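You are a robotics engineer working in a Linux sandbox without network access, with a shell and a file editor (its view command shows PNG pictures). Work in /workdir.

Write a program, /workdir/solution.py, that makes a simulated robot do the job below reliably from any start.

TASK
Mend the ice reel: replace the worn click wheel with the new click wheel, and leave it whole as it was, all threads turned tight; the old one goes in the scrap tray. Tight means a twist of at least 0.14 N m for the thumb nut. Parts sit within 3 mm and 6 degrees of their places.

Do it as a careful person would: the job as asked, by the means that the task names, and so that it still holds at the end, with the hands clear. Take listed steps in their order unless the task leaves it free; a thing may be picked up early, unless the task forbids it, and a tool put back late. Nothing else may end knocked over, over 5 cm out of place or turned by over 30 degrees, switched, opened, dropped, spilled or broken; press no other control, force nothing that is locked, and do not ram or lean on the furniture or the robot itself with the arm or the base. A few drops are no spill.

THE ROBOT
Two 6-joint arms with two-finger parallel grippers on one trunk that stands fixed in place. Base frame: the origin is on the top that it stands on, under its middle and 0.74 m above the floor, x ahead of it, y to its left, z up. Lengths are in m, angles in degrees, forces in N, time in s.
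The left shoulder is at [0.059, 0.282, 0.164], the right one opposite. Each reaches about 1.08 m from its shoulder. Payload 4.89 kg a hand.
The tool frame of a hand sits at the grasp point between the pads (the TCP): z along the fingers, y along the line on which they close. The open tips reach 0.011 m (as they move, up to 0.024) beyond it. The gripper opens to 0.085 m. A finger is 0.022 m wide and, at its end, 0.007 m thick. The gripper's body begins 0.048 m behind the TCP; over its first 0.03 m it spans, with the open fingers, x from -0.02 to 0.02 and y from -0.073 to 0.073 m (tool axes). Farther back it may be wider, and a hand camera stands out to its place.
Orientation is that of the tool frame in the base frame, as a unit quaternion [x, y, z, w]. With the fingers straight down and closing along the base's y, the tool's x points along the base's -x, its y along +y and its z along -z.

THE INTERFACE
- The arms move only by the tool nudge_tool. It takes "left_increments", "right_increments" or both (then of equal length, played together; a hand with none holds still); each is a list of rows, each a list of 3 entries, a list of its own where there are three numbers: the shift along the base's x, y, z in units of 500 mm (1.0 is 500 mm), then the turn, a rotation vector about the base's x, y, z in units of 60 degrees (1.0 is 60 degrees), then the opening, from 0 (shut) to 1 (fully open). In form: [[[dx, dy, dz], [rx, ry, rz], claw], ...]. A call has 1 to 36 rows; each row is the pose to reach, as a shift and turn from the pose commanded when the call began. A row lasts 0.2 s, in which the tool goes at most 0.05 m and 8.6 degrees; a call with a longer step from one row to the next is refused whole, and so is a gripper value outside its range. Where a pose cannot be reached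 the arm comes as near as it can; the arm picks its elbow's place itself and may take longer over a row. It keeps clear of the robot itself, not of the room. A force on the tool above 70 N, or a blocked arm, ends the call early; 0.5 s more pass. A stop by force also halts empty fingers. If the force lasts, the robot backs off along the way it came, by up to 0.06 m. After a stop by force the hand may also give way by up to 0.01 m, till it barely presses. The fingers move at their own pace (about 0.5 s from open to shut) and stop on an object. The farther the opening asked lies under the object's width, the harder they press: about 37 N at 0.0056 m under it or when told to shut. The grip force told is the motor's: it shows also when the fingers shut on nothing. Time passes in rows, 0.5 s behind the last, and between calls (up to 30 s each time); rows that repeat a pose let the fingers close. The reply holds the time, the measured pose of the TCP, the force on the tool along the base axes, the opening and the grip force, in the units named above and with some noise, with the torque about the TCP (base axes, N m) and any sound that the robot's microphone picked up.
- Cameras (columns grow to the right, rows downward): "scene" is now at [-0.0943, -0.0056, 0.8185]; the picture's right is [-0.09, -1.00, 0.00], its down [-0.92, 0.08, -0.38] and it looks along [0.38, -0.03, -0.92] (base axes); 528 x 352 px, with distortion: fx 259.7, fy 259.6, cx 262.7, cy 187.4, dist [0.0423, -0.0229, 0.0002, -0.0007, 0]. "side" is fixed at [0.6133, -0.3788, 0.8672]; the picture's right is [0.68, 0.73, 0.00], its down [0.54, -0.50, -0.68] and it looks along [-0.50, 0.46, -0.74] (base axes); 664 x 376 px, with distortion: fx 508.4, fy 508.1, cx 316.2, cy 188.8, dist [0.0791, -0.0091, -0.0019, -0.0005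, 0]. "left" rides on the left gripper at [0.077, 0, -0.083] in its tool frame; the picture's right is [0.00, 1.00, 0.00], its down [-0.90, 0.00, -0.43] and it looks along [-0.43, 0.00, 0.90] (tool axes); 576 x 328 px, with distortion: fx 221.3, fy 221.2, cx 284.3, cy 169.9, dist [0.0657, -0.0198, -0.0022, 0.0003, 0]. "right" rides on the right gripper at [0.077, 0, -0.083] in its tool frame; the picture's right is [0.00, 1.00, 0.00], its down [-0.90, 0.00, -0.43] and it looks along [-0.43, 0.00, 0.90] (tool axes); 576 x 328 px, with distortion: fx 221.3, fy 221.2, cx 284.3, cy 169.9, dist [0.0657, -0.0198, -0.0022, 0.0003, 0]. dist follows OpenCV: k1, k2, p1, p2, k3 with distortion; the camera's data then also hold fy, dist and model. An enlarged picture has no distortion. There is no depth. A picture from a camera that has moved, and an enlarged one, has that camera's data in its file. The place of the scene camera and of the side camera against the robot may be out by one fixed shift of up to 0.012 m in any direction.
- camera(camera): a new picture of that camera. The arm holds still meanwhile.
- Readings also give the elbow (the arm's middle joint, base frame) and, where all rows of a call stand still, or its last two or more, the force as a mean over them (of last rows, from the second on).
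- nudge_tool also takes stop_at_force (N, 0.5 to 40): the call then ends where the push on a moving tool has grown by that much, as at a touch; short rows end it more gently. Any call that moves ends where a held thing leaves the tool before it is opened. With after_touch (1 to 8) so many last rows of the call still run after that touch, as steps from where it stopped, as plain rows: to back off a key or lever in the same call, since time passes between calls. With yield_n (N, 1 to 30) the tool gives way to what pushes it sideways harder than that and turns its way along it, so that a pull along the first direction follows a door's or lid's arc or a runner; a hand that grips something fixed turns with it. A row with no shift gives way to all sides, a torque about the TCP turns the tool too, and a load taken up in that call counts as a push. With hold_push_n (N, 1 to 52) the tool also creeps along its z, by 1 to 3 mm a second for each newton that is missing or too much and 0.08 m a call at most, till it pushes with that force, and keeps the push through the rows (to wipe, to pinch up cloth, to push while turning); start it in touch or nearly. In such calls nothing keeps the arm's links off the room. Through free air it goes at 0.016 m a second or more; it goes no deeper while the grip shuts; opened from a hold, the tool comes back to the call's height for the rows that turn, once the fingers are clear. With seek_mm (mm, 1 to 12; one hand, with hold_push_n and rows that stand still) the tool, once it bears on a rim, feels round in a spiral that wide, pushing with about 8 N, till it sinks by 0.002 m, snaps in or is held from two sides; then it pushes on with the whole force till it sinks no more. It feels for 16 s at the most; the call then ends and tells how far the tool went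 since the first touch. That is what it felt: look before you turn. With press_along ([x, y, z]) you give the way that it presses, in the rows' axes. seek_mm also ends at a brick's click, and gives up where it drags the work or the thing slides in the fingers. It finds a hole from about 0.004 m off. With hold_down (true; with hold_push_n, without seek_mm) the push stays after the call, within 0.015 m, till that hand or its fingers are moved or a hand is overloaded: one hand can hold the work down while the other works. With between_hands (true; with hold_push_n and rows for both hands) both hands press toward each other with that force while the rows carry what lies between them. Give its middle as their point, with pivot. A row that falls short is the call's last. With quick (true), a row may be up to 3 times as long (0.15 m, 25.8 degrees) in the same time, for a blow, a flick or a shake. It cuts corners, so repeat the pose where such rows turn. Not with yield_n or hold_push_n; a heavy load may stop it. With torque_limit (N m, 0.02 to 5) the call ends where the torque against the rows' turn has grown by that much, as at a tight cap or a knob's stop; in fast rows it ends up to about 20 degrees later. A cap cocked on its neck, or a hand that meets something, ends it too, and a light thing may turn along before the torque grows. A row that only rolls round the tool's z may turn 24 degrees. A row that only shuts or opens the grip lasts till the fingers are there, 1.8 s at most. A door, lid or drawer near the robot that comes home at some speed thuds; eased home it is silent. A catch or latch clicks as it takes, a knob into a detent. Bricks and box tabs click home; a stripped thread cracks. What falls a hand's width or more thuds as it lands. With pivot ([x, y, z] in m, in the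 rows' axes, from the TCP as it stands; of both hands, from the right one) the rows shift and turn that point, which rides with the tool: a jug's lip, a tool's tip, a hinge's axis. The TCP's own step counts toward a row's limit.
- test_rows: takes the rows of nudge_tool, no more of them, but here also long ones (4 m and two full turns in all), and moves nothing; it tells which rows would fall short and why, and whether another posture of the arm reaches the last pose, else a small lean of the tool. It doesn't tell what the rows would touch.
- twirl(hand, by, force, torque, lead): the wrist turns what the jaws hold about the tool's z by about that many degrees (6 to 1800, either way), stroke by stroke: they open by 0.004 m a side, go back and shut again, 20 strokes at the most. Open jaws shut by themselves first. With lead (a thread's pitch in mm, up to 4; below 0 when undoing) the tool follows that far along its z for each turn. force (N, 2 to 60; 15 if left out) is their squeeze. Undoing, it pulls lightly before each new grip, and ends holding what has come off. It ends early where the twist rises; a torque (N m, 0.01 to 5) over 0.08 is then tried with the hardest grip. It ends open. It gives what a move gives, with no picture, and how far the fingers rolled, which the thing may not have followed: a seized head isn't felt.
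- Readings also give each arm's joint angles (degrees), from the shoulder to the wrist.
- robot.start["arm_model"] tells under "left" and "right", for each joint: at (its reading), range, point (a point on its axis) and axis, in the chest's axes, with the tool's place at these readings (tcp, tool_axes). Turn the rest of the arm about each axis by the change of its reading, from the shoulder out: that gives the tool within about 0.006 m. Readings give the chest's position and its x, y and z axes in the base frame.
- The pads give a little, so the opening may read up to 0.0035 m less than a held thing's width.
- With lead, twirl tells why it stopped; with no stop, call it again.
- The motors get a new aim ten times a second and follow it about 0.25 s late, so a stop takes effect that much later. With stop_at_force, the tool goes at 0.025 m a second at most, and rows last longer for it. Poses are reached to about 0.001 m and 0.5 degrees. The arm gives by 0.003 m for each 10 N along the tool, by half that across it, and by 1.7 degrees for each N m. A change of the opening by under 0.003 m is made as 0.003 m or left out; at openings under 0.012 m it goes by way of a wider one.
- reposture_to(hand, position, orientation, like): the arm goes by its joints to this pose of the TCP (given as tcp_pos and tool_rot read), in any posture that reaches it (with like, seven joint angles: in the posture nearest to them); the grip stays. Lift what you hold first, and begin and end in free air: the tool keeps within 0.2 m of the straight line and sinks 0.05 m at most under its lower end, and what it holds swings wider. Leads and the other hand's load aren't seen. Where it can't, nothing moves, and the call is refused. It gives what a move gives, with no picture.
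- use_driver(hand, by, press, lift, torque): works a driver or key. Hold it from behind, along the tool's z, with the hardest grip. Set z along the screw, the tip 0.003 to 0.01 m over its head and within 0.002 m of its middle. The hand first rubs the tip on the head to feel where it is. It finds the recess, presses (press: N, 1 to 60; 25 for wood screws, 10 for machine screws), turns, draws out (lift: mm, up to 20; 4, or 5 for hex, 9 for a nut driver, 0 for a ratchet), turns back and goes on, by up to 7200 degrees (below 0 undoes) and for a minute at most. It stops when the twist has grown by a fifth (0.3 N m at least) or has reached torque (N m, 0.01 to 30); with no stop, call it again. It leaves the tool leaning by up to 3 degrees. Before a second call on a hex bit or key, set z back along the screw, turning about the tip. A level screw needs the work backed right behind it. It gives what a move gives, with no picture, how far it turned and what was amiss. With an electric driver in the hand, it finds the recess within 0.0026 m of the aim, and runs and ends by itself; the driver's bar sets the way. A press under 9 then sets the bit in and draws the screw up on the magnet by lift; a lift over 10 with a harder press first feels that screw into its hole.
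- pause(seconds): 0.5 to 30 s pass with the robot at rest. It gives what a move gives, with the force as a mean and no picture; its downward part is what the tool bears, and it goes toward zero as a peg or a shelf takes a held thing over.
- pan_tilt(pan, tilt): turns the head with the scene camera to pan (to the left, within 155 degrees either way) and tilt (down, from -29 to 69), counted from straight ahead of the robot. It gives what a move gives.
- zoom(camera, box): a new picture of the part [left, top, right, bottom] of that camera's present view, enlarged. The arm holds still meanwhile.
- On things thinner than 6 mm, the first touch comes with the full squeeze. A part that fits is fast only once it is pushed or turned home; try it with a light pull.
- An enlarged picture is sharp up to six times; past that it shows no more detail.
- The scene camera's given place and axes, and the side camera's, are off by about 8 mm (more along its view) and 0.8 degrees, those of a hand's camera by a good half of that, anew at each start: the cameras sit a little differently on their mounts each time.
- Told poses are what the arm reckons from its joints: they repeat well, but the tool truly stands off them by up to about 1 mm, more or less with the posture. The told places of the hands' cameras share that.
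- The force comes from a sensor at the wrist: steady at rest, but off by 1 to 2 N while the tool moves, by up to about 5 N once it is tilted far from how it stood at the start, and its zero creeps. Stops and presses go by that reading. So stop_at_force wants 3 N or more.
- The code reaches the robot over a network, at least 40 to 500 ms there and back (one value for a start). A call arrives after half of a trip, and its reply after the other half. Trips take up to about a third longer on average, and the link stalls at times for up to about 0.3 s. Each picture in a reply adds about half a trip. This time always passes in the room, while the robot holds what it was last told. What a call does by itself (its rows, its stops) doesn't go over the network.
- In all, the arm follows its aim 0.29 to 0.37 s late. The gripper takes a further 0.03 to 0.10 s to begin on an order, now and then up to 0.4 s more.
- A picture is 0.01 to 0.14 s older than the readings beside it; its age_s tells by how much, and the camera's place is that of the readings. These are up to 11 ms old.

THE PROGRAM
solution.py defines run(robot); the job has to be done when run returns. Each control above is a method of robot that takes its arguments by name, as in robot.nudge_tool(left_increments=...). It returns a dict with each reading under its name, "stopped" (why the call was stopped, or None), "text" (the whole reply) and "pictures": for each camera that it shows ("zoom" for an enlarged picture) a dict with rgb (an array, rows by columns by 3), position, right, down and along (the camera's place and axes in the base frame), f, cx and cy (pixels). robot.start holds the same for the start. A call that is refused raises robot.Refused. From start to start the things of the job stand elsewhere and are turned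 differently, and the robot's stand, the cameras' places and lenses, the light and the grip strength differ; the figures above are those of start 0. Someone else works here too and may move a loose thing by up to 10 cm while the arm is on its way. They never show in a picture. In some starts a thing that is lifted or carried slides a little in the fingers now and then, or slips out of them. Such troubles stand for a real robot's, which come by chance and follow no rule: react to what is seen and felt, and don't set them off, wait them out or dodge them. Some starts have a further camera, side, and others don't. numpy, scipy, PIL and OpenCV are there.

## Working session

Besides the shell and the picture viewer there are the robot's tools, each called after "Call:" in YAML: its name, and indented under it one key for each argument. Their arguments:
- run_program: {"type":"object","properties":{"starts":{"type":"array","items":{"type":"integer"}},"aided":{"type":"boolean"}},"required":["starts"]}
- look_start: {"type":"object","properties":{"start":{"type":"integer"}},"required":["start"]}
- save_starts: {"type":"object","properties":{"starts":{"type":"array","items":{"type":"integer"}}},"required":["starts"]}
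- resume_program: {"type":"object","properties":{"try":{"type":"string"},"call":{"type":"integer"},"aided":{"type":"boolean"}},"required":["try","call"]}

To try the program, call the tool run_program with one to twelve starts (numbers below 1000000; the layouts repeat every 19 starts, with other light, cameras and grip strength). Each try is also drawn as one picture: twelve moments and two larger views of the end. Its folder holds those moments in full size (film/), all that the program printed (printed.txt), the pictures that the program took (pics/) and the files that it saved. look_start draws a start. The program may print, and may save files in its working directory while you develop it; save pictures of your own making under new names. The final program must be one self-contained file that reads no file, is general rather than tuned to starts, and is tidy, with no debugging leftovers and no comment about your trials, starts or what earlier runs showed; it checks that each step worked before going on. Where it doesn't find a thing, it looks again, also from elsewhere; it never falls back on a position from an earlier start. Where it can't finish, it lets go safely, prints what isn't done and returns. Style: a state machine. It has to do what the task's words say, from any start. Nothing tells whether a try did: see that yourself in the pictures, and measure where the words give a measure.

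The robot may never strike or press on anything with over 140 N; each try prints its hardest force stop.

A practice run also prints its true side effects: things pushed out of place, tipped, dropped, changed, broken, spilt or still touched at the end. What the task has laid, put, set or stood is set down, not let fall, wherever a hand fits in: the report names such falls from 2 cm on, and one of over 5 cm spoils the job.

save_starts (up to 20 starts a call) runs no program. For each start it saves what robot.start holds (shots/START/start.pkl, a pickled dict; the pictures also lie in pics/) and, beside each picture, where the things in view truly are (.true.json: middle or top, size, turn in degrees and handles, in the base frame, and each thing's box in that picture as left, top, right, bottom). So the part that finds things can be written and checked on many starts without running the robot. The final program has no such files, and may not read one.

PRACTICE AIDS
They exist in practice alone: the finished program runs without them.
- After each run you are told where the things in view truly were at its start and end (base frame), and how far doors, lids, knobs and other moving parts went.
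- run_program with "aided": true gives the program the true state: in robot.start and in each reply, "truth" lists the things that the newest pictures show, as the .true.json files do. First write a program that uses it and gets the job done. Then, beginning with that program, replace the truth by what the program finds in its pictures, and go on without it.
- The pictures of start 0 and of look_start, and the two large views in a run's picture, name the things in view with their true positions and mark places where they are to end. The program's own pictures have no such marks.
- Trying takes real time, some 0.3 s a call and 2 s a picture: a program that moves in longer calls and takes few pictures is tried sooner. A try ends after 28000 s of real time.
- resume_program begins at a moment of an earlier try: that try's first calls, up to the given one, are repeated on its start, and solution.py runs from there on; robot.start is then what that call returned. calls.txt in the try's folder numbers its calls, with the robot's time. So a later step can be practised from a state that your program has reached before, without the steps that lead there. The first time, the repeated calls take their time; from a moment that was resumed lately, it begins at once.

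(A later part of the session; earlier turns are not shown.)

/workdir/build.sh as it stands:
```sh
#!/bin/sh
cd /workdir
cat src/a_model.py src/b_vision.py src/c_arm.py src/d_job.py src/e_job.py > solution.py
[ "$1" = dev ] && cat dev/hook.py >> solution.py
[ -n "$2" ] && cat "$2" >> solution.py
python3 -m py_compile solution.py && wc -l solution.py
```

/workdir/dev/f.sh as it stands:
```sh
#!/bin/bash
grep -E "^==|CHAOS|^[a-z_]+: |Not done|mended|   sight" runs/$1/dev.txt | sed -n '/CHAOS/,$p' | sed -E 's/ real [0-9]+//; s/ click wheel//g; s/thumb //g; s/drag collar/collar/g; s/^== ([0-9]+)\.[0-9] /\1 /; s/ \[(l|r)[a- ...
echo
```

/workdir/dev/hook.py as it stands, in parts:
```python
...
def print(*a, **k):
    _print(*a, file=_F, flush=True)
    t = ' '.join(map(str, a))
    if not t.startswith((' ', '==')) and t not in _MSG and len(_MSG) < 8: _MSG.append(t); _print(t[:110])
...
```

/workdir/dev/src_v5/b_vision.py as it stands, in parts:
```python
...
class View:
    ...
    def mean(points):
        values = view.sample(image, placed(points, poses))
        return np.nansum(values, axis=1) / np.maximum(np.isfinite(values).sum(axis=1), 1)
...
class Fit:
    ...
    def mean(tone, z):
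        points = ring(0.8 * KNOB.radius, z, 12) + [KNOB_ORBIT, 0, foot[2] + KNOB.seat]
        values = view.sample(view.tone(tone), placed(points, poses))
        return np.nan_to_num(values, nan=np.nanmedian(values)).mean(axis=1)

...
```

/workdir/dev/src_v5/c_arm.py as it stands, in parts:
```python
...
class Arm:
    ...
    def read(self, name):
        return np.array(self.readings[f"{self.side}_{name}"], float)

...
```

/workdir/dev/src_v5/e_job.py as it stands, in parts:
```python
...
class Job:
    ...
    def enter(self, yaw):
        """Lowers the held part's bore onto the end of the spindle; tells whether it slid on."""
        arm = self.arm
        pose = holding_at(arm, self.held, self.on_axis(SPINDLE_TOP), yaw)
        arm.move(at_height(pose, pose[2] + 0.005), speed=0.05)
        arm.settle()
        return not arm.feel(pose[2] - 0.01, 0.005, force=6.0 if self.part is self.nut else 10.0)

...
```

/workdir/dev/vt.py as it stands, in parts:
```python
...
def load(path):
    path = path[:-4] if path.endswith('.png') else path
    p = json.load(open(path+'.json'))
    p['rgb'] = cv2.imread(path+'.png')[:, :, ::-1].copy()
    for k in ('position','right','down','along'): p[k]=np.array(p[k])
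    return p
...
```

```bash
cd /workdir && ./build.sh >/dev/null; for s in 1171 1163 6104; do echo "## $s"; dev/f.sh 029_start$s; done; grep -nE "above 70|70 N|force stop|overload" runs/029_start1171/dev.txt | cut -c1-330; python3 - <<'E'
import pickle
L=pickle.load(open('/workdir/runs/029_start6104/log.pkl','rb')); last=None
for e in L:
    if e['fn']=='pic' and e.get('truth'):
        for t in e['truth']:
            if t['name']=='reel leaflet' and 'centre' in t:
                v=(t['centre'],t['yaw'])
                if v!=last: print(e['n'],e['state'],e['side'],v, 'prev seen', seen if last else None)
                last=v; seen=(e['n'],e['state'])
E
```

```text
## 1171
CHAOS upset nut x2 at [ 0.23   -0.0896  0.    ] yaw -60;385 locate nut/l;  SFT tilt 0 spin -60 (-174.0, 180);397 grasp collar/l;413 lift collar/l;416 set_aside collar/l;  SFT tilt 0 spin 30 (-60.0, 0);428 grasp spool/l;441 lift spool/l;444 set_aside spool/l;  SFT tilt 0 spin -75 (-75.0, 0);457 grasp worn/l;476 lift worn/l;480 scrap worn/l;  SFT tilt 0 spin -77 (-166.0, 0);500 grasp new/l;  SFT tilt 0 spin 0 (109.0, 0);516 lift new/l;519 fit new/l;546 grasp spool/l;  SFT tilt 0 spin -76 (-75.0, 0);562 lift spool/l;565 fit spool/l;585 grasp collar/l;  SFT tilt 0 spin 30 (-60.0, 0);600 lift collar/l;602 fit collar/l;635 turn_spool nut/l;635 grasp nut/l;  STT tilt 0 spin -60 (-174.0, 180);649 lift nut/l;652 start_thread nut/l;start_thread: the nut does not take its thread;742 recover nut/l;745 set_aside nut/l;  SFT tilt 0 spin -30 (-139.0, 180);760 turn_spool nut/l;779 grasp nut/l;  SFT tilt 0 spin -30 (-139.0, 180);794 lift nut/l;797 start_thread nut/l;860 tighten nut/l;1143 unscrew nut/l;1161 lift nut/l;1162 start_thread nut/l;1243 tighten nut/l;1525 unscrew nut/l;1543 lift nut/l;1544 start_thread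 nut/l;1596 tighten nut/l;1880 unscrew nut/l;1898 lift nut/l;1900 start_thread nut/l;1961 tighten nut/l;2244 unscrew nut/l;2262 lift nut/l;2264 start_thread nut/l;2342 turn_over nut/l;  STT tilt 0 spin -470 (-159.0, 0);2388 turn_spool nut/l;2410 grasp nut/l;  STT tilt 0 spin -470 (-159.0, 0);2425 lift nut/l;2428 start_thread nut/l;2453 tighten nut/l;2637 inspect /l;  SFT tilt 0 spin -77 (-166.0, 0);The reel is mended, and its nut is tight with 0.21 N m.;== end pictures 78;
## 1163
CHAOS upset nut x2 at [0.3355 0.1491 0.    ] yaw -80;368 locate nut/l;  SFT tilt 0 spin -80 true None;380 grasp collar/l;394 lift collar/l;396 set_aside collar/l;  SFT tilt 0 spin 30 true None;408 grasp spool/l;419 lift spool/l;422 set_aside spool/l;  SFT tilt 0 spin -106 true None;434 grasp worn/l;452 lift worn/l;456 scrap worn/l;  SFT tilt 0 spin 56 true None;474 grasp new/l;  SFT tilt 0 spin 0 true None;487 lift new/l;490 fit new/l;514 grasp spool/l;  SFT tilt 0 spin -106 true None;529 lift spool/l;531 fit spool/l;550 grasp collar/l;  SFT tilt 0 spin 30 true None;563 lift collar/l;565 fit collar/l;587 turn_spool nut/l;587 grasp nut/l;  STT tilt 0 spin -80 true None;600 lift nut/l;603 start_thread nut/l;start_thread: the nut does not take its thread;674 recover nut/l;677 set_aside nut/l;  SFT tilt 0 spin -80 (150.0, 180);690 turn_spool nut/l;707 grasp nut/l;  SFT tilt 0 spin -80 (150.0, 180);720 lift nut/l;722 start_thread nut/l;772 tighten nut/l;1053 unscrew nut/l;1069 lift nut/l;1070 start_thread nut/l;1128 tighten nut/l;1409 unscrew nut/l;1426 lift nut/l;1427 start_thread nut/l;1499 turn_over nut/l;  STT tilt 0 spin -340 (94.0, 0);1540 turn_spool nut/l;1575 grasp nut/l;  STT tilt 0 spin -340 (94.0, 0);1587 lift nut/l;1590 start_thread nut/l;1610 tighten nut/l;1805 inspect /l;  SFT tilt 0 spin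 56 (-34.0, 0);The reel is mended, and its nut is tight with 0.25 N m.;== end pictures 69;
## 6104
CHAOS upset nut x1 at [0.2749 0.1205 0.    ] yaw -0;343 locate nut/l;  SFT tilt 0 spin -0 (-90.0, 90);433 grasp collar/l;446 lift collar/l;448 set_aside collar/l;  SFT tilt 0 spin 30 (-60.0, 0);459 grasp spool/l;470 lift spool/l;473 set_aside spool/l;  SFT tilt 0 spin -61 (-60.0, 0);485 grasp worn/l;500 lift worn/l;504 scrap worn/l;  SFT tilt 0 spin -1 (-90.0, 0);536 grasp new/l;  SFT tilt 0 spin 0 (142.0, 0);549 lift new/l;552 fit new/l;575 grasp spool/l;  SFT tilt 0 spin -62 (-60.0, 0);590 lift spool/l;592 fit spool/l;610 grasp collar/l;  SFT tilt 0 spin 30 (-60.0, 0);623 lift collar/l;625 fit collar/l;646 turn_spool nut/l;646 grasp nut/l;  STT tilt 90 spin 5 (-90.0, 90);653 grasp nut/l;  STT tilt 90 spin 4 (-90.0, 90);667 lift nut/l;669 turn_over nut/l;  STT tilt 0 spin -111 (-164.0, 0);698 grasp nut/l;  STT tilt 0 spin -111 (-164.0, 0);711 lift nut/l;713 start_thread nut/l;737 tighten nut/l;915 inspect /l;  SFT tilt 0 spin -1 (-90.0, 0);The reel is mended, and its nut is tight with 0.22 N m.;== end pictures 98;
378:      1591.0 nudge_tool {'hold_push_n': 5, 'torque_limit': 0.12} p [0.3302, -0.0293, 0.107] F [-0.1, 0.0, -0.7] Tz -0.03 w 0.0264 : stops so far: 1, the hardest at 70 N | stopped in row 2 (left hand): the force on the tool passed its limit at 70 N (the readings are from after the stop); the commanded pose is now the measured
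379:      1592.2 nudge_tool {'stop_at_force': 5.0} p [0.3303, -0.0294, 0.1073] F [0.1, -0.2, 1.7] Tz -0.03 w 0.0264 : stops so far: 2, the hardest at 70 N | stopped in row 2 (left hand): the force on the tool passed its limit at 70 N (the readings are from after the stop); the commanded pose is now the measured one
380:      1594.3 nudge_tool {} p [0.3303, -0.0294, 0.1073] F [0.0, -0.4, 0.1] Tz -0.03 w 0.0388 : stops so far: 2, the hardest at 70 N
381:      1596.0 nudge_tool {} p [0.3303, -0.0294, 0.1678] F [-0.1, 0.4, -0.5] Tz -0.03 w 0.0388 : stops so far: 2, the hardest at 70 N
383:      1598.0 nudge_tool {} p [0.3303, -0.0293, 0.1677] F [-0.1, -0.1, -0.7] Tz -0.03 w 0.0388 : stops so far: 2, the hardest at 70 N
384:      1602.1 nudge_tool {} p [0.331, -0.0307, 0.1599] F [-0.1, 0.3, 0.3] Tz -0.02 w 0.0388 : stops so far: 2, the hardest at 70 N
387:      1605.6 nudge_tool {'stop_at_force': 5.0} p [0.3308, -0.0305, 0.1122] F [0.1, 0.0, 0.2] Tz -0.02 w 0.0388 : stops so far: 2, the hardest at 70 N
388:      1607.0 nudge_tool {} p [0.3308, -0.0305, 0.1122] F [0.0, -0.1, 0.2] Tz -0.01 w 0.0388 : stops so far: 2, the hardest at 70 N
389:      1660.1 twirl {'hand': 'left', 'by': 720, 'lead': 1.0, 'force': 25, 'torque': 0.18} p [0.331, -0.0301, 0.1125] F [-0.1, 0.7, 0.0] Tz -0.03 w 0.0417 : stops so far: 2, the hardest at 70 N | fingers rolled: 720.0 | strokes: 6
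390:      1661.5 nudge_tool {} p [0.3302, -0.0299, 0.1118] F [0.3, 0.2, -0.1] Tz -0.02 w 0.0417 : stops so far: 2, the hardest at 70 N
391:      1714.7 twirl {'hand': 'left', 'by': 720, 'lead': 1.0, 'force': 25, 'torque': 0.18} p [0.3303, -0.0302, 0.1121] F [-0.7, -0.4, -0.3] Tz -0.02 w 0.0417 : stops so far: 2, the hardest at 70 N | fingers rolled: 720.0 | strokes: 6
392:      1716.0 nudge_tool {} p [0.3304, -0.0302, 0.1121] F [-0.3, -0.3, -0.4] Tz -0.01 w 0.0417 : stops so far: 2, the hardest at 70 N
393:      1769.8 twirl {'hand': 'left', 'by': 720, 'lead': 1.0, 'force': 25, 'torque': 0.18} p [0.3303, -0.03, 0.1124] F [-0.2, 0.2, 0.1] Tz -0.03 w 0.0411 : stops so far: 2, the hardest at 70 N | fingers rolled: 720.0 | strokes: 6
394:      1771.2 nudge_tool {} p [0.3304, -0.0301, 0.1124] F [-0.3, 0.0, -0.2] Tz -0.03 w 0.0411 : stops so far: 2, the hardest at 70 N
395:      1825.0 twirl {'hand': 'left', 'by': 720, 'lead': 1.0, 'force': 25, 'torque': 0.18} p [0.3299, -0.0302, 0.1127] F [-0.2, 0.3, -0.2] Tz 0.0 w 0.0408 : stops so far: 2, the hardest at 70 N | fingers rolled: 720.0 | strokes: 6
396:      1826.4 nudge_tool {} p [0.3314, -0.0299, 0.1119] F [0.4, 0.5, -0.4] Tz 0.0 w 0.0408 : stops so far: 2, the hardest at 70 N
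397:      1880.7 twirl {'hand': 'left', 'by': 720, 'lead': 1.0, 'force': 25, 'torque': 0.18} p [0.3302, -0.0303, 0.1125] F [0.0, -0.2, 0.0] Tz -0.03 w 0.0408 : stops so far: 2, the hardest at 70 N | fingers rolled: 720.0 | strokes: 6
399:      1882.7 nudge_tool {} p [0.3303, -0.0303, 0.1125] F [0.2, 0.2, -0.1] Tz -0.03 w 0.0376 : stops so far: 2, the hardest at 70 N
400:      1884.7 nudge_tool {} p [0.3296, -0.03, 0.1597] F [-0.2, 0.1, -1.1] Tz -0.05 w 0.0376 : stops so far: 2, the hardest at 70 N
403:      1888.3 nudge_tool {'stop_at_force': 5.0} p [0.33, -0.0301, 0.1122] F [-0.6, -0.1, -0.1] Tz 0.0 w 0.0376 : stops so far: 2, the hardest at 70 N
404:      1889.7 nudge_tool {} p [0.3299, -0.0301, 0.1121] F [-0.7, -0.1, 0.0] Tz -0.01 w 0.0376 : stops so far: 2, the hardest at 70 N
405:      1898.9 twirl {'hand': 'left', 'by': -600, 'lead': -1.0, 'force': 25} p [0.3299, -0.0299, 0.1171] F [0.0, -0.2, -0.8] Tz -0.02 w 0.0269 : stops so far: 2, the hardest at 70 N | fingers rolled: -150.0 | strokes: 2 | stopped: it has come off its thread and is still held
407:      1900.5 nudge_tool {'stop_at_force': 30.0} p [0.3302, -0.0301, 0.1252] F [-0.3, -0.4, -0.7] Tz -0.01 w 0.0269 : stops so far: 2, the hardest at 70 N
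409:      1903.9 nudge_tool {} p [0.3303, -0.0304, 0.1395] F [0.2, -0.3, -0.4] Tz 0.01 w 0.0269 : stops so far: 2, the hardest at 70 N
413:      1906.7 nudge_tool {} p [0.3307, -0.0305, 0.1263] F [-0.3, -0.1, -0.1] Tz 0.0 w 0.0269 : stops so far: 2, the hardest at 70 N
414:      1908.0 nudge_tool {} p [0.3305, -0.0296, 0.1263] F [-0.2, 0.4, 0.0] Tz -0.01 w 0.0269 : stops so far: 2, the hardest at 70 N
415:      1909.3 nudge_tool {} p [0.3305, -0.0296, 0.1263] F [-0.4, 0.2, -0.3] Tz 0.0 w 0.0269 : stops so far: 2, the hardest at 70 N
416:      1910.7 nudge_tool {} p [0.3305, -0.0296, 0.1263] F [-0.5, 0.2, -0.1] Tz -0.01 w 0.0269 : stops so far: 2, the hardest at 70 N
417:      1912.1 nudge_tool {} p [0.3305, -0.031, 0.1261] F [-0.4, 0.5, -0.3] Tz -0.01 w 0.0269 : stops so far: 2, the hardest at 70 N
418:      1914.6 nudge_tool {'stop_at_force': 6.0} p [0.3306, -0.0308, 0.1215] F [-0.2, 0.8, 0.0] Tz -0.01 w 0.0269 : stops so far: 2, the hardest at 70 N | stopped in row 9 (left hand): touch
419:      1920.5 nudge_tool {'hold_push_n': 5, 'torque_limit': 0.12} p [0.3304, -0.0302, 0.112] F [-1.5, 5.7, 4.9] Tz 0.01 w 0.0269 : stops so far: 2, the hardest at 70 N
420:      1922.9 nudge_tool {'stop_at_force': 5.0} p [0.3308, -0.0303, 0.1142] F [-0.3, 4.0, -2.7] Tz -0.02 w 0.0269 : stops so far: 2, the hardest at 70 N
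421:      1928.2 nudge_tool {} p [0.3308, -0.0316, 0.1483] F [0.2, 0.3, -0.7] Tz -0.02 w 0.0269 : stops so far: 2, the hardest at 70 N
422:      1929.9 nudge_tool {} p [0.3303, -0.0312, 0.1374] F [0.1, 0.2, -0.6] Tz -0.02 w 0.0269 : stops so far: 2, the hardest at 70 N
426:      1932.5 nudge_tool {} p [0.331, -0.0307, 0.1261] F [-0.2, 0.1, 0.1] Tz 0.0 w 0.0269 : stops so far: 2, the hardest at 70 N
427:      1933.9 nudge_tool {} p [0.3305, -0.0294, 0.126] F [-0.3, -0.2, -0.2] Tz -0.01 w 0.0269 : stops so far: 2, the hardest at 70 N
428:      1935.2 nudge_tool {} p [0.3305, -0.0295, 0.126] F [-0.6, -0.1, -0.3] Tz 0.0 w 0.0269 : stops so far: 2, the hardest at 70 N
429:      1936.5 nudge_tool {} p [0.33, -0.0303, 0.1258] F [-0.5, -0.3, -0.4] Tz -0.01 w 0.0269 : stops so far: 2, the hardest at 70 N
430:      1937.9 nudge_tool {} p [0.3308, -0.0303, 0.1266] F [-0.6, -0.6, -0.4] Tz -0.01 w 0.0269 : stops so far: 2, the hardest at 70 N
431:      1941.8 nudge_tool {'stop_at_force': 6.0} p [0.3309, -0.0303, 0.1122] F [-0.4, 0.7, 2.0] Tz -0.02 w 0.0269 : stops so far: 2, the hardest at 70 N
432:      1946.3 nudge_tool {'hold_push_n': 6, 'seek_mm': 3} p [0.3296, -0.0296, 0.112] F [2.0, 0.3, 0.7] Tz -0.01 w 0.0269 : the left tool went since the first touch: [-0.0013, 0.0007, 0.0001] | stops so far: 2, the hardest at 70 N | stopped in row 2 (left hand): it sank and bears again, or is held from two sides; the commanded
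433:      1947.5 nudge_tool {'stop_at_force': 15.0} p [0.3295, -0.0298, 0.1138] F [0.8, 0.5, -1.0] Tz -0.02 w 0.0269 : stops so far: 2, the hardest at 70 N
434:      1953.7 nudge_tool {'hold_push_n': 5, 'torque_limit': 0.12} p [0.3303, -0.03, 0.1122] F [1.0, 3.3, 4.8] Tz 0.03 w 0.0269 : stops so far: 2, the hardest at 70 N
435:      1955.0 nudge_tool {'hold_push_n': 5, 'torque_limit': 0.12} p [0.3303, -0.0299, 0.1122] F [1.1, 3.6, 6.8] Tz 0.0 w 0.0269 : stops so far: 2, the hardest at 70 N
436:      1957.4 nudge_tool {'stop_at_force': 5.0} p [0.3302, -0.0296, 0.1126] F [1.0, 0.5, -0.6] Tz -0.04 w 0.0269 : stops so far: 2, the hardest at 70 N | stopped in row 7 (left hand): touch
437:      1959.6 nudge_tool {} p [0.3294, -0.0306, 0.1123] F [0.1, 0.6, -0.8] Tz -0.02 w 0.0388 : stops so far: 2, the hardest at 70 N
438:      1961.3 nudge_tool {} p [0.329, -0.0303, 0.1727] F [-0.5, 0.0, -0.1] Tz -0.03 w 0.0388 : stops so far: 2, the hardest at 70 N
440:      1963.3 nudge_tool {} p [0.329, -0.0303, 0.1726] F [-0.1, 0.1, -0.4] Tz -0.03 w 0.0388 : stops so far: 2, the hardest at 70 N
441:      1967.3 nudge_tool {} p [0.3306, -0.0301, 0.1598] F [-0.4, -0.1, 0.0] Tz -0.01 w 0.0388 : stops so far: 2, the hardest at 70 N
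444:      1970.8 nudge_tool {'stop_at_force': 5.0} p [0.3307, -0.0301, 0.1122] F [-0.2, -0.1, 0.2] Tz -0.01 w 0.0388 : stops so far: 2, the hardest at 70 N
445:      1972.2 nudge_tool {} p [0.3307, -0.0301, 0.1122] F [-0.1, 0.2, 0.1] Tz -0.02 w 0.0388 : stops so far: 2, the hardest at 70 N
446:      2025.1 twirl {'hand': 'left', 'by': 720, 'lead': 1.0, 'force': 25, 'torque': 0.18} p [0.3301, -0.03, 0.112] F [0.0, 0.3, -0.2] Tz -0.03 w 0.0417 : stops so far: 2, the hardest at 70 N | fingers rolled: 720.0 | strokes: 6
447:      2026.4 nudge_tool {} p [0.3301, -0.03, 0.112] F [0.1, 0.2, -0.2] Tz -0.04 w 0.0417 : stops so far: 2, the hardest at 70 N
448:      2080.5 twirl {'hand': 'left', 'by': 720, 'lead': 1.0, 'force': 25, 'torque': 0.18} p [0.3304, -0.0296, 0.1123] F [-0.4, -0.1, -0.4] Tz -0.04 w 0.0417 : stops so far: 2, the hardest at 70 N | fingers rolled: 720.0 | strokes: 6
449:      2081.9 nudge_tool {} p [0.3305, -0.0296, 0.1123] F [-0.4, -0.2, -0.2] Tz -0.04 w 0.0417 : stops so far: 2, the hardest at 70 N
450:      2134.7 twirl {'hand': 'left', 'by': 720, 'lead': 1.0, 'force': 25, 'torque': 0.18} p [0.3306, -0.0299, 0.1123] F [-0.7, -0.3, -0.2] Tz -0.04 w 0.0417 : stops so far: 2, the hardest at 70 N | fingers rolled: 720.0 | strokes: 6
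451:      2136.1 nudge_tool {} p [0.3305, -0.03, 0.1123] F [-0.3, -0.3, -0.7] Tz -0.05 w 0.0417 : stops so far: 2, the hardest at 70 N
452:      2189.4 twirl {'hand': 'left', 'by': 720, 'lead': 1.0, 'force': 25, 'torque': 0.18} p [0.33, -0.0305, 0.1122] F [-0.9, 0.2, 0.0] Tz -0.04 w 0.0417 : stops so far: 2, the hardest at 70 N | fingers rolled: 720.0 | strokes: 6
453:      2190.7 nudge_tool {} p [0.33, -0.0305, 0.1121] F [-0.5, 0.3, -0.2] Tz -0.03 w 0.0417 : stops so far: 2, the hardest at 70 N
454:      2244.5 twirl {'hand': 'left', 'by': 720, 'lead': 1.0, 'force': 25, 'torque': 0.18} p [0.3304, -0.0301, 0.1122] F [-0.7, -0.2, -0.6] Tz -0.02 w 0.0411 : stops so far: 2, the hardest at 70 N | fingers rolled: 720.0 | strokes: 6
456:      2246.4 nudge_tool {} p [0.3305, -0.03, 0.1122] F [-0.5, -0.1, -0.3] Tz -0.03 w 0.0381 : stops so far: 2, the hardest at 70 N
457:      2248.5 nudge_tool {} p [0.3309, -0.0303, 0.16] F [-0.5, 0.5, -0.1] Tz -0.03 w 0.0381 : stops so far: 2, the hardest at 70 N
460:      2252.0 nudge_tool {'stop_at_force': 5.0} p [0.331, -0.0305, 0.1124] F [-0.8, 0.2, 0.0] Tz -0.01 w 0.0381 : stops so far: 2, the hardest at 70 N
461:      2253.3 nudge_tool {} p [0.3309, -0.0305, 0.1122] F [-0.6, 0.3, -0.1] Tz -0.01 w 0.0381 : stops so far: 2, the hardest at 70 N
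462:      2262.7 twirl {'hand': 'left', 'by': -600, 'lead': -1.0, 'force': 25} p [0.3307, -0.03, 0.1174] F [-0.2, 0.8, -0.3] Tz -0.02 w 0.0272 : stops so far: 2, the hardest at 70 N | fingers rolled: -150.0 | strokes: 2 | stopped: it has come off its thread and is still held
464:      2264.1 nudge_tool {'stop_at_force': 30.0} p [0.3308, -0.0299, 0.1247] F [-0.6, 0.5, -0.2] Tz -0.01 w 0.0272 : stops so far: 2, the hardest at 70 N
466:      2267.5 nudge_tool {} p [0.3307, -0.0298, 0.1391] F [-0.9, 0.8, 0.1] Tz 0.0 w 0.0269 : stops so far: 2, the hardest at 70 N
470:      2270.3 nudge_tool {} p [0.3308, -0.0299, 0.1258] F [-0.5, 0.5, 0.4] Tz -0.01 w 0.0269 : stops so far: 2, the hardest at 70 N
471:      2274.3 nudge_tool {'stop_at_force': 6.0} p [0.331, -0.0301, 0.1122] F [-0.3, 0.2, 2.9] Tz -0.02 w 0.0269 : stops so far: 2, the hardest at 70 N
472:      2280.1 nudge_tool {'hold_push_n': 5, 'torque_limit': 0.12} p [0.331, -0.0303, 0.1121] F [-0.6, 0.0, 4.2] Tz 0.01 w 0.0269 : stops so far: 2, the hardest at 70 N
473:      2281.5 nudge_tool {'hold_push_n': 5, 'torque_limit': 0.12} p [0.331, -0.0302, 0.1121] F [-0.8, 0.5, 4.4] Tz 0.0 w 0.0269 : stops so far: 2, the hardest at 70 N
474:      2283.8 nudge_tool {'stop_at_force': 5.0} p [0.3307, -0.0302, 0.1156] F [-0.9, 1.2, -0.5] Tz -0.03 w 0.0269 : stops so far: 2, the hardest at 70 N
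475:      2289.1 nudge_tool {} p [0.3307, -0.0301, 0.1481] F [-0.3, 0.8, 0.0] Tz 0.01 w 0.0269 : stops so far: 2, the hardest at 70 N
476:      2291.2 nudge_tool {} p [0.3308, -0.0304, 0.1375] F [-0.7, 0.1, 0.5] Tz -0.02 w 0.0269 : stops so far: 2, the hardest at 70 N
480:      2293.8 nudge_tool {} p [0.3305, -0.0301, 0.1264] F [-0.7, 0.2, 0.7] Tz -0.01 w 0.0269 : stops so far: 2, the hardest at 70 N
481:      2297.8 nudge_tool {'stop_at_force': 6.0} p [0.3306, -0.0301, 0.1121] F [-1.1, 0.6, 2.1] Tz -0.02 w 0.0269 : stops so far: 2, the hardest at 70 N
482:      2302.5 nudge_tool {'hold_push_n': 6, 'seek_mm': 3} p [0.3305, -0.029, 0.1123] F [-0.2, -1.4, 1.1] Tz -0.01 w 0.0269 : the left tool went since the first touch: [0.0001, 0.0013, 0.0001] | stops so far: 2, the hardest at 70 N | stopped in row 2 (left hand): it sank and bears again, or is held from two sides; the commande
483:      2303.7 nudge_tool {'stop_at_force': 15.0} p [0.3305, -0.0289, 0.114] F [-1.3, -0.7, -0.4] Tz -0.02 w 0.0269 : stops so far: 2, the hardest at 70 N
484:      2309.4 nudge_tool {'hold_push_n': 5, 'torque_limit': 0.12} p [0.3304, -0.0298, 0.1121] F [-1.8, 0.7, 7.3] Tz 0.0 w 0.0269 : stops so far: 2, the hardest at 70 N
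485:      2310.8 nudge_tool {'hold_push_n': 5, 'torque_limit': 0.12} p [0.3306, -0.0297, 0.1121] F [0.1, -0.1, 4.8] Tz -0.02 w 0.0269 : stops so far: 2, the hardest at 70 N
486:      2313.1 nudge_tool {'stop_at_force': 5.0} p [0.33, -0.0293, 0.1145] F [-0.1, -0.6, -0.4] Tz -0.02 w 0.0269 : stops so far: 2, the hardest at 70 N
487:      2318.4 nudge_tool {} p [0.3301, -0.029, 0.1478] F [-0.7, 0.5, -0.3] Tz -0.03 w 0.0269 : stops so far: 2, the hardest at 70 N
488:      2320.5 nudge_tool {} p [0.3303, -0.0289, 0.1371] F [-0.7, 0.8, 0.7] Tz 0.0 w 0.0269 : stops so far: 2, the hardest at 70 N
492:      2323.2 nudge_tool {} p [0.3305, -0.03, 0.1259] F [-0.6, 0.1, 0.3] Tz -0.01 w 0.0269 : stops so far: 2, the hardest at 70 N
493:      2327.2 nudge_tool {'stop_at_force': 6.0} p [0.3305, -0.0301, 0.112] F [-1.1, 0.9, 3.5] Tz -0.02 w 0.0269 : stops so far: 2, the hardest at 70 N
494:      2331.8 nudge_tool {'hold_push_n': 6, 'seek_mm': 3} p [0.3306, -0.0288, 0.1123] F [-0.5, -0.4, 0.7] Tz -0.01 w 0.0269 : the left tool went since the first touch: [0.0, 0.0013, 0.0001] | stops so far: 2, the hardest at 70 N | stopped in row 2 (left hand): it sank and bears again, or is held from two sides; the commanded 
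495:      2333.0 nudge_tool {'stop_at_force': 15.0} p [0.3305, -0.029, 0.1139] F [-0.8, -0.1, 0.2] Tz -0.02 w 0.0269 : stops so far: 2, the hardest at 70 N
496:      2338.3 nudge_tool {'hold_push_n': 5, 'torque_limit': 0.12} p [0.3307, -0.0294, 0.1121] F [-1.7, -0.4, 5.2] Tz 0.0 w 0.0269 : stops so far: 2, the hardest at 70 N
497:      2339.7 nudge_tool {'hold_push_n': 5, 'torque_limit': 0.12} p [0.3304, -0.0296, 0.1121] F [-1.2, 0.8, 5.1] Tz -0.01 w 0.0269 : stops so far: 2, the hardest at 70 N
498:      2342.1 nudge_tool {'stop_at_force': 5.0} p [0.3302, -0.0297, 0.1148] F [-0.3, 1.0, 0.1] Tz -0.02 w 0.0269 : stops so far: 2, the hardest at 70 N
501:      2347.8 nudge_tool {} p [0.4395, -0.0291, 0.0646] F [-1.0, 0.5, 0.5] Tz -0.02 w 0.0269 : stops so far: 2, the hardest at 70 N
503:      2350.1 nudge_tool {'stop_at_force': 7.0} p [0.44, -0.0293, 0.0314] F [-1.1, -0.1, 0.1] Tz -0.01 w 0.0269 : stops so far: 2, the hardest at 70 N
504:      2352.9 nudge_tool {'stop_at_force': 5.0} p [0.4398, -0.0294, 0.0255] F [-0.3, 0.2, 0.9] Tz -0.01 w 0.0269 : stops so far: 2, the hardest at 70 N | stopped in row 10 (left hand): touch
505:      2355.1 nudge_tool {} p [0.4398, -0.0294, 0.0254] F [-0.9, 0.3, 0.4] Tz -0.01 w 0.0388 : stops so far: 2, the hardest at 70 N
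506:      2358.0 nudge_tool {} p [0.4441, -0.0417, 0.0284] F [1.3, 2.1, -1.9] Tz 0.14 w 0.0388 : stops so far: 2, the hardest at 70 N
507:      2360.2 nudge_tool {} p [0.4441, -0.0417, 0.0284] F [1.0, 2.1, -1.2] Tz 0.11 w 0.0264 : stops so far: 2, the hardest at 70 N
508:      2364.1 nudge_tool {} p [0.4363, -0.019, 0.0468] F [-4.1, -0.7, 2.6] Tz 0.34 w 0.0264 : stops so far: 2, the hardest at 70 N
509:      2367.4 nudge_tool {'stop_at_force': 5.0} p [0.4361, -0.019, 0.0335] F [-3.7, -1.3, 3.6] Tz 0.33 w 0.0264 : stops so far: 2, the hardest at 70 N | stopped in row 12 (left hand): touch
510:      2369.6 nudge_tool {} p [0.4361, -0.019, 0.0335] F [-4.2, -0.6, 2.8] Tz 0.33 w 0.0388 : stops so far: 2, the hardest at 70 N
511:      2373.3 nudge_tool {} p [0.4443, -0.0416, 0.0288] F [0.8, 1.6, -1.9] Tz 0.07 w 0.0388 : stops so far: 2, the hardest at 70 N
512:      2375.5 nudge_tool {} p [0.4443, -0.0416, 0.0287] F [0.9, 1.4, -1.7] Tz 0.06 w 0.0281 : stops so far: 2, the hardest at 70 N
513:      2379.5 nudge_tool {} p [0.4366, -0.0193, 0.0454] F [-3.8, -0.8, 2.4] Tz 0.29 w 0.0281 : stops so far: 2, the hardest at 70 N
514:      2382.4 nudge_tool {'stop_at_force': 5.0} p [0.4366, -0.0192, 0.0296] F [-4.3, -0.7, 2.2] Tz 0.35 w 0.0281 : stops so far: 2, the hardest at 70 N
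515:      2384.6 nudge_tool {} p [0.4366, -0.0192, 0.0295] F [-4.2, -1.0, 2.6] Tz 0.34 w 0.0388 : stops so far: 2, the hardest at 70 N
516:      2386.3 nudge_tool {} p [0.4362, -0.0188, 0.0894] F [-4.5, -0.2, 2.0] Tz 0.34 w 0.0388 : stops so far: 2, the hardest at 70 N
517:      2388.4 nudge_tool {} p [0.4399, -0.0303, 0.1497] F [-0.4, 0.6, -0.2] Tz -0.04 w 0.0388 : stops so far: 2, the hardest at 70 N
524:      2391.8 nudge_tool {} p [0.3309, -0.0303, 0.1497] F [-0.3, 1.1, 0.3] Tz -0.03 w 0.0388 : stops so far: 2, the hardest at 70 N
528:      2395.0 nudge_tool {} p [0.3309, -0.0303, 0.1497] F [-0.3, 1.0, 0.3] Tz -0.03 w 0.0689 : stops so far: 2, the hardest at 70 N
529:      2397.3 nudge_tool {} p [0.3307, -0.0302, 0.1325] F [-0.8, 0.2, 1.0] Tz -0.01 w 0.0689 : stops so far: 2, the hardest at 70 N
531:      2400.8 nudge_tool {'stop_at_force': 5.0} p [0.3308, -0.0302, 0.0727] F [-1.0, 0.2, 0.6] Tz -0.02 w 0.0689 : stops so far: 2, the hardest at 70 N
532:      2403.0 nudge_tool {} p [0.3309, -0.0303, 0.0728] F [-0.9, 0.4, 0.8] Tz -0.01 w 0.0571 : stops so far: 2, the hardest at 70 N
533:      2406.6 nudge_tool {'torque_limit': 0.2} p [0.3309, -0.0303, 0.0728] F [-0.9, 0.2, 0.3] Tz -0.04 w 0.0571 : stops so far: 2, the hardest at 70 N
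534:      2408.9 nudge_tool {} p [0.3309, -0.0303, 0.0728] F [-0.9, 0.3, 0.2] Tz -0.04 w 0.0692 : stops so far: 2, the hardest at 70 N
535:      2410.8 nudge_tool {} p [0.3308, -0.03, 0.1502] F [-0.8, 0.5, 0.1] Tz -0.02 w 0.0692 : stops so far: 2, the hardest at 70 N
540:      2416.4 nudge_tool {} p [0.3308, -0.0301, 0.1501] F [-0.7, 0.2, 0.0] Tz -0.02 w 0.0384 : stops so far: 2, the hardest at 70 N
541:      2419.1 nudge_tool {} p [0.441, -0.03, 0.0861] F [-1.0, 0.9, 0.5] Tz -0.01 w 0.0384 : stops so far: 2, the hardest at 70 N
548:      2421.3 nudge_tool {} p [0.4407, -0.029, 0.0547] F [-0.4, 0.8, 0.9] Tz -0.01 w 0.0384 : stops so far: 2, the hardest at 70 N
549:      2423.6 nudge_tool {'stop_at_force': 5.0} p [0.4408, -0.0292, 0.0267] F [-0.8, 0.8, 0.7] Tz -0.01 w 0.0384 : stops so far: 2, the hardest at 70 N
550:      2425.8 nudge_tool {} p [0.4408, -0.0292, 0.0268] F [-0.6, 0.4, 1.1] Tz 0.0 w 0.0281 : stops so far: 2, the hardest at 70 N
552:      2428.4 nudge_tool {'stop_at_force': 8.0} p [0.4412, -0.0297, 0.0671] F [-0.5, 1.0, -0.5] Tz -0.03 w 0.0281 : stops so far: 2, the hardest at 70 N
554:      2432.7 nudge_tool {} p [0.3308, -0.0302, 0.1387] F [-0.5, 0.4, 0.6] Tz -0.03 w 0.0281 : stops so far: 2, the hardest at 70 N
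558:      2435.3 nudge_tool {} p [0.3312, -0.0303, 0.1252] F [-0.9, 0.3, 0.9] Tz -0.03 w 0.0281 : stops so far: 2, the hardest at 70 N
559:      2436.7 nudge_tool {} p [0.3304, -0.0297, 0.1254] F [-0.8, 0.3, 0.6] Tz -0.02 w 0.0281 : stops so far: 2, the hardest at 70 N
560:      2439.2 nudge_tool {'stop_at_force': 6.0} p [0.3303, -0.0299, 0.1191] F [-0.1, -0.1, 1.2] Tz -0.03 w 0.0281 : stops so far: 2, the hardest at 70 N | stopped in row 9 (left hand): touch
561:      2446.2 nudge_tool {'hold_push_n': 5, 'torque_limit': 0.12} p [0.3305, -0.0299, 0.1186] F [-0.3, 4.2, 3.6] Tz 0.02 w 0.0281 : stops so far: 2, the hardest at 70 N
562:      2447.6 nudge_tool {'hold_push_n': 5, 'torque_limit': 0.12} p [0.3304, -0.0299, 0.1185] F [0.1, 3.5, 5.8] Tz 0.02 w 0.0281 : stops so far: 2, the hardest at 70 N
563:      2449.7 nudge_tool {'stop_at_force': 5.0} p [0.3305, -0.0299, 0.1185] F [-0.4, 0.3, 0.3] Tz 0.01 w 0.0281 : stops so far: 2, the hardest at 70 N | stopped in row 6 (left hand): touch
564:      2451.8 nudge_tool {} p [0.3299, -0.0305, 0.1188] F [-0.3, 0.6, 0.1] Tz 0.01 w 0.0388 : stops so far: 2, the hardest at 70 N
565:      2453.6 nudge_tool {} p [0.3297, -0.0304, 0.179] F [-0.1, 0.6, 0.0] Tz -0.03 w 0.0388 : stops so far: 2, the hardest at 70 N
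567:      2455.6 nudge_tool {} p [0.3297, -0.0304, 0.1789] F [-0.1, 0.5, 0.0] Tz -0.03 w 0.0388 : stops so far: 2, the hardest at 70 N
568:      2459.8 nudge_tool {} p [0.3301, -0.0305, 0.1599] F [-0.2, -0.1, 0.8] Tz 0.03 w 0.0388 : stops so far: 2, the hardest at 70 N
571:      2463.1 nudge_tool {'stop_at_force': 5.0} p [0.3297, -0.0305, 0.1189] F [-0.9, 1.0, 0.9] Tz -0.03 w 0.0388 : stops so far: 2, the hardest at 70 N
572:      2464.4 nudge_tool {} p [0.3297, -0.0306, 0.119] F [-0.8, 1.2, 1.0] Tz -0.03 w 0.0388 : stops so far: 2, the hardest at 70 N
573:      2518.7 twirl {'hand': 'left', 'by': 720, 'lead': 1.0, 'force': 25, 'torque': 0.18} p [0.3304, -0.0298, 0.116] F [-0.7, 0.8, 0.2] Tz -0.01 w 0.0408 : stops so far: 2, the hardest at 70 N | fingers rolled: 720.0 | strokes: 6
574:      2520.0 nudge_tool {} p [0.3302, -0.0297, 0.1181] F [-1.2, 0.8, 0.9] Tz -0.03 w 0.0408 : stops so far: 2, the hardest at 70 N
575:      2573.5 twirl {'hand': 'left', 'by': 720, 'lead': 1.0, 'force': 25, 'torque': 0.18} p [0.3303, -0.0299, 0.1154] F [-0.7, 0.7, 0.7] Tz -0.04 w 0.0408 : stops so far: 2, the hardest at 70 N | fingers rolled: 720.0 | strokes: 6
576:      2574.8 nudge_tool {} p [0.3303, -0.0299, 0.1153] F [-0.4, 1.1, 0.6] Tz -0.03 w 0.0408 : stops so far: 2, the hardest at 70 N
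577:      2624.5 twirl {'hand': 'left', 'by': 720, 'lead': 1.0, 'force': 25, 'torque': 0.18} p [0.3304, -0.0298, 0.1135] F [-0.6, 0.6, 0.2] Tz -0.01 w 0.0408 : stops so far: 2, the hardest at 70 N | fingers rolled: 530.0 | strokes: 6 | stopped: the twist at the wrist rose to the torque asked for
578:      2626.8 nudge_tool {} p [0.3305, -0.0297, 0.1139] F [-0.8, 0.3, 0.8] Tz -0.03 w 0.0408 : stops so far: 2, the hardest at 70 N
579:      2629.0 nudge_tool {} p [0.3305, -0.0297, 0.1139] F [-0.6, 0.3, 0.7] Tz -0.01 w 0.0408 : stops so far: 2, the hardest at 70 N
580:      2631.1 nudge_tool {} p [0.3305, -0.0298, 0.114] F [-0.8, 0.2, 1.0] Tz 0.0 w 0.0269 : stops so far: 2, the hardest at 70 N
581:      2633.1 nudge_tool {} p [0.3305, -0.0298, 0.114] F [-0.7, 0.5, 0.9] Tz 0.2 w 0.0269 : stops so far: 2, the hardest at 70 N
582:      2635.2 nudge_tool {} p [0.3305, -0.0298, 0.114] F [-0.5, 0.9, 0.6] Tz -0.02 w 0.0388 : stops so far: 2, the hardest at 70 N
583:      2637.0 nudge_tool {} p [0.3304, -0.0299, 0.1603] F [0.1, 0.4, -0.1] Tz -0.03 w 0.0388 : stops so far: 2, the hardest at 70 N
587:      2639.9 nudge_tool {} p [0.3305, -0.03, 0.1601] F [0.0, 0.6, -0.1] Tz -0.03 w 0.0852 : stops so far: 2, the hardest at 70 N
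588:      2643.0 nudge_tool {} p [0.4228, -0.2214, 0.2601] F [-0.5, 0.8, -0.6] Tz -0.01 w 0.0852 : stops so far: 2, the hardest at 70 N
595:      2647.7 nudge_tool {} p [0.423, -0.2216, 0.3392] F [-0.1, 0.4, -0.2] Tz -0.04 w 0.0852 : stops so far: 2, the hardest at 70 N
596:      2652.3 nudge_tool {} p [0.4802, 0.2104, 0.3998] F [0.0, -0.1, 0.3] Tz -0.03 w 0.0852 : stops so far: 2, the hardest at 70 N
1 survey right ([0.507, -0.087, 0.133], -90.0) prev seen None
21 locate left ([0.512, -0.086, 0.133], -91.0) prev seen (20, 'unscrew')
```

```bash
cd /workdir && sed -n 352,379p runs/029_start1171/dev.txt | cut -c1-200 | grep -vE "has_tone|fit_part"; echo; awk '/== .* set_aside thumb/{p=1} /CHAOS/{exit} p' runs/029_start6104/dev.txt | cut -c1-170 | head -30
```

```text
      1417.3 nudge_tool {} p [0.3311, -0.0303, 0.1123] F [0.1, 0.1, -1.1] Tz -0.02 w 0.0408 : 
      1470.2 twirl {'hand': 'left', 'by': 720, 'lead': 1.0, 'force': 25, 'torque': 0.18} p [0.3308, -0.0305, 0.1122] F [0.0, 0.6, -0.6] Tz -0.03 w 0.0408 : fingers rolled: 720.0 | strokes: 6
      1471.6 nudge_tool {} p [0.3299, -0.0301, 0.1124] F [0.5, 0.7, -0.7] Tz -0.04 w 0.0408 : 
      1525.3 twirl {'hand': 'left', 'by': 720, 'lead': 1.0, 'force': 25, 'torque': 0.18} p [0.3302, -0.0299, 0.1127] F [-0.5, 0.2, -0.4] Tz -0.02 w 0.0408 : fingers rolled: 720.0 | strokes: 6
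== 1525.3 unscrew thumb nut [left] real 2843
      1532.7 nudge_tool {'stop_at_force': 5.0} p [0.3307, -0.0303, 0.1122] F [-0.1, 0.0, -0.5] Tz -0.02 w 0.0376 : 
      1543.4 twirl {'hand': 'left', 'by': -600, 'lead': -1.0, 'force': 25} p [0.3304, -0.0302, 0.1174] F [-0.2, 0.3, -0.7] Tz -0.03 w 0.0264 : fingers rolled: -150.0 | strokes: 2 | stopped: it has com
== 1543.4 lift thumb nut [left] real 2880
      1544.7 nudge_tool {'stop_at_force': 30.0} p [0.3305, -0.0299, 0.1249] F [-0.1, 0.3, -1.3] Tz -0.07 w 0.0264 : 
== 1544.7 start_thread thumb nut [left] real 2882
    hold mm [ 0.   0.  27.1] -> [ 0.   0.  27.1] w 0.0264
      1554.6 nudge_tool {'stop_at_force': 6.0} p [0.3305, -0.03, 0.1112] F [-0.1, 0.0, -0.4] Tz -0.02 w 0.0264 : 
      1559.6 nudge_tool {'hold_push_n': 5, 'torque_limit': 0.12} p [0.3309, -0.03, 0.1092] F [-1.4, 1.2, 6.3] Tz 0.04 w 0.0264 : 
      1561.0 nudge_tool {'hold_push_n': 5, 'torque_limit': 0.12} p [0.3309, -0.0301, 0.1088] F [-0.1, 1.1, 4.0] Tz -0.01 w 0.0264 : 
      1563.3 nudge_tool {'stop_at_force': 5.0} p [0.3306, -0.03, 0.1125] F [-0.3, 0.3, -0.9] Tz -0.03 w 0.0264 : 
    hold mm [ 0.   0.  27.1] -> [ 0.   0.  27.1] w 0.0264
      1576.9 nudge_tool {'stop_at_force': 6.0} p [0.3303, -0.0299, 0.1116] F [-0.4, -0.2, -0.1] Tz -0.03 w 0.0264 : 
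      1583.2 nudge_tool {'hold_push_n': 6, 'seek_mm': 3} p [0.3312, -0.0296, 0.1091] F [-0.6, -0.1, 0.7] Tz -0.03 w 0.0264 : the left tool went since the first touch: [0.0008, 0.0002, 0.0001] | stoppe
      1584.3 nudge_tool {'stop_at_force': 15.0} p [0.3311, -0.0296, 0.1111] F [0.3, 0.1, -0.3] Tz -0.02 w 0.0264 : 
      1589.3 nudge_tool {'hold_push_n': 5, 'torque_limit': 0.12} p [0.3306, -0.0297, 0.1072] F [-1.2, 1.1, 4.9] Tz -0.02 w 0.0264 : 
      1591.0 nudge_tool {'hold_push_n': 5, 'torque_limit': 0.12} p [0.3302, -0.0293, 0.107] F [-0.1, 0.0, -0.7] Tz -0.03 w 0.0264 : stops so far: 1, the hardest at 70 N | stopped in row 2 (left hand):
      1592.2 nudge_tool {'stop_at_force': 5.0} p [0.3303, -0.0294, 0.1073] F [0.1, -0.2, 1.7] Tz -0.03 w 0.0264 : stops so far: 2, the hardest at 70 N | stopped in row 2 (left hand): the force on the 
```

```bash
cd /workdir && cat > dev/t42.py <<'E'
# height of the nut's foot after enter(), and after the half turn, by which way up it truly is
import glob,re,numpy as np
rows=[]
for f in sorted(glob.glob('/workdir/runs/0[12]*/dev.txt')):
    if int(f.split('/')[-2][:3])<17: continue
    L=open(f).read().split('\n'); on=False; cur=None
    for i,l in enumerate(L):
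        if l.startswith('=='): on='start_thread' in l; cur=None
        if not on: continue
        m=re.search(r'fit_part .* true \(\[[^]]*\], [-0-9.]+, (\w+)\)',l)
        if m: tilt=m.group(1)
        elif 'fit_part' in l: tilt='?'
        m=re.search(r'hold mm .* -> \[(.*?)\]',l)
        if m: cur=dict(run=f.split('/')[-2],tilt=tilt,held=float(m.group(1).split()[2])/1000,enter=None,turn=None,pull=None); rows.append(cur); continue
        m=re.search(r"nudge_tool (\{.*?\}) p \[.*?, .*?, (.*?)\]",l)
        if m and cur:
            z=round((float(m.group(2))-cur['held'])*1000,1)
            if "6.0" in m.group(1) and cur['enter'] is None: cur['enter']=z; cur['touch']='touch' in l
            if 'torque_limit' in m.group(1): cur['turn']=z
            if "'stop_at_force': 5.0" in m.group(1) and cur['pull'] is None: cur['pull']='stopped' in l
for t in sorted({r['tilt'] for r in rows}):
    R=[r for r in rows if r['tilt']==t and r['turn'] is not None]
    print('tilt',t,len(R))
    print('  enter',np.percentile([r['enter'] for r in R],[0,5,25,50,75,95,100]).round(1),'touch',np.mean([r['touch'] for r in R]).round(2))
    print('  turn ',np.percentile([r['turn'] for r in R],[0,5,25,50,75,95,100]).round(1),'pull held',np.mean([bool(r['pull']) for r in R]).round(2))
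    odd=[r for r in R if (r['turn']<89)!=(t=='180')]
    print('  odd',[(r['run'],r['enter'],r['turn'],r['pull']) for r in odd][:14])
E
python3 dev/t42.py
```

```text
tilt 0 55
  enter [91.8 92.1 92.2 92.4 92.5 92.8 93. ] touch 1.0
  turn  [91.1 91.5 91.6 91.8 91.9 92.1 92.5] pull held 1.0
  odd []
tilt 1 2
  enter [91.8 91.8 92.  92.2 92.4 92.6 92.6] touch 1.0
  turn  [91.3 91.3 91.4 91.6 91.8 91.9 91.9] pull held 1.0
  odd []
tilt 178 1
  enter [83.8 83.8 83.8 83.8 83.8 83.8 83.8] touch 0.0
  turn  [83.3 83.3 83.3 83.3 83.3 83.3 83.3] pull held 0.0
  odd [('029_start6100', 83.8, 83.3, False)]
tilt 179 9
  enter [83.9 83.9 84.  84.6 85.  85.5 85.7] touch 0.0
  turn  [83.  83.1 83.4 83.7 84.8 85.3 85.4] pull held 0.33
  odd [('027_start6102', 84.8, 83.0, False), ('027_start6109', 84.4, 83.3, False), ('027_start6113', 84.0, 83.7, False), ('029_start1163', 85.7, 85.4, True), ('029_start1171', 83.9, 83.5, False), ('029_start1171', 84.6, 83.4, True), ('029_start1171', 85.0, 84.8, False), ('029_start1171', 85.1, 85.1, True), ('029_start6100', 83.9, 83.8, False)]
tilt 180 115
  enter [83.4 83.6 84.  84.3 84.8 93.4 94.7] touch 0.17
  turn  [79.9 82.9 83.4 83.7 83.9 85.  85.5] pull held 0.03
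  odd []
```

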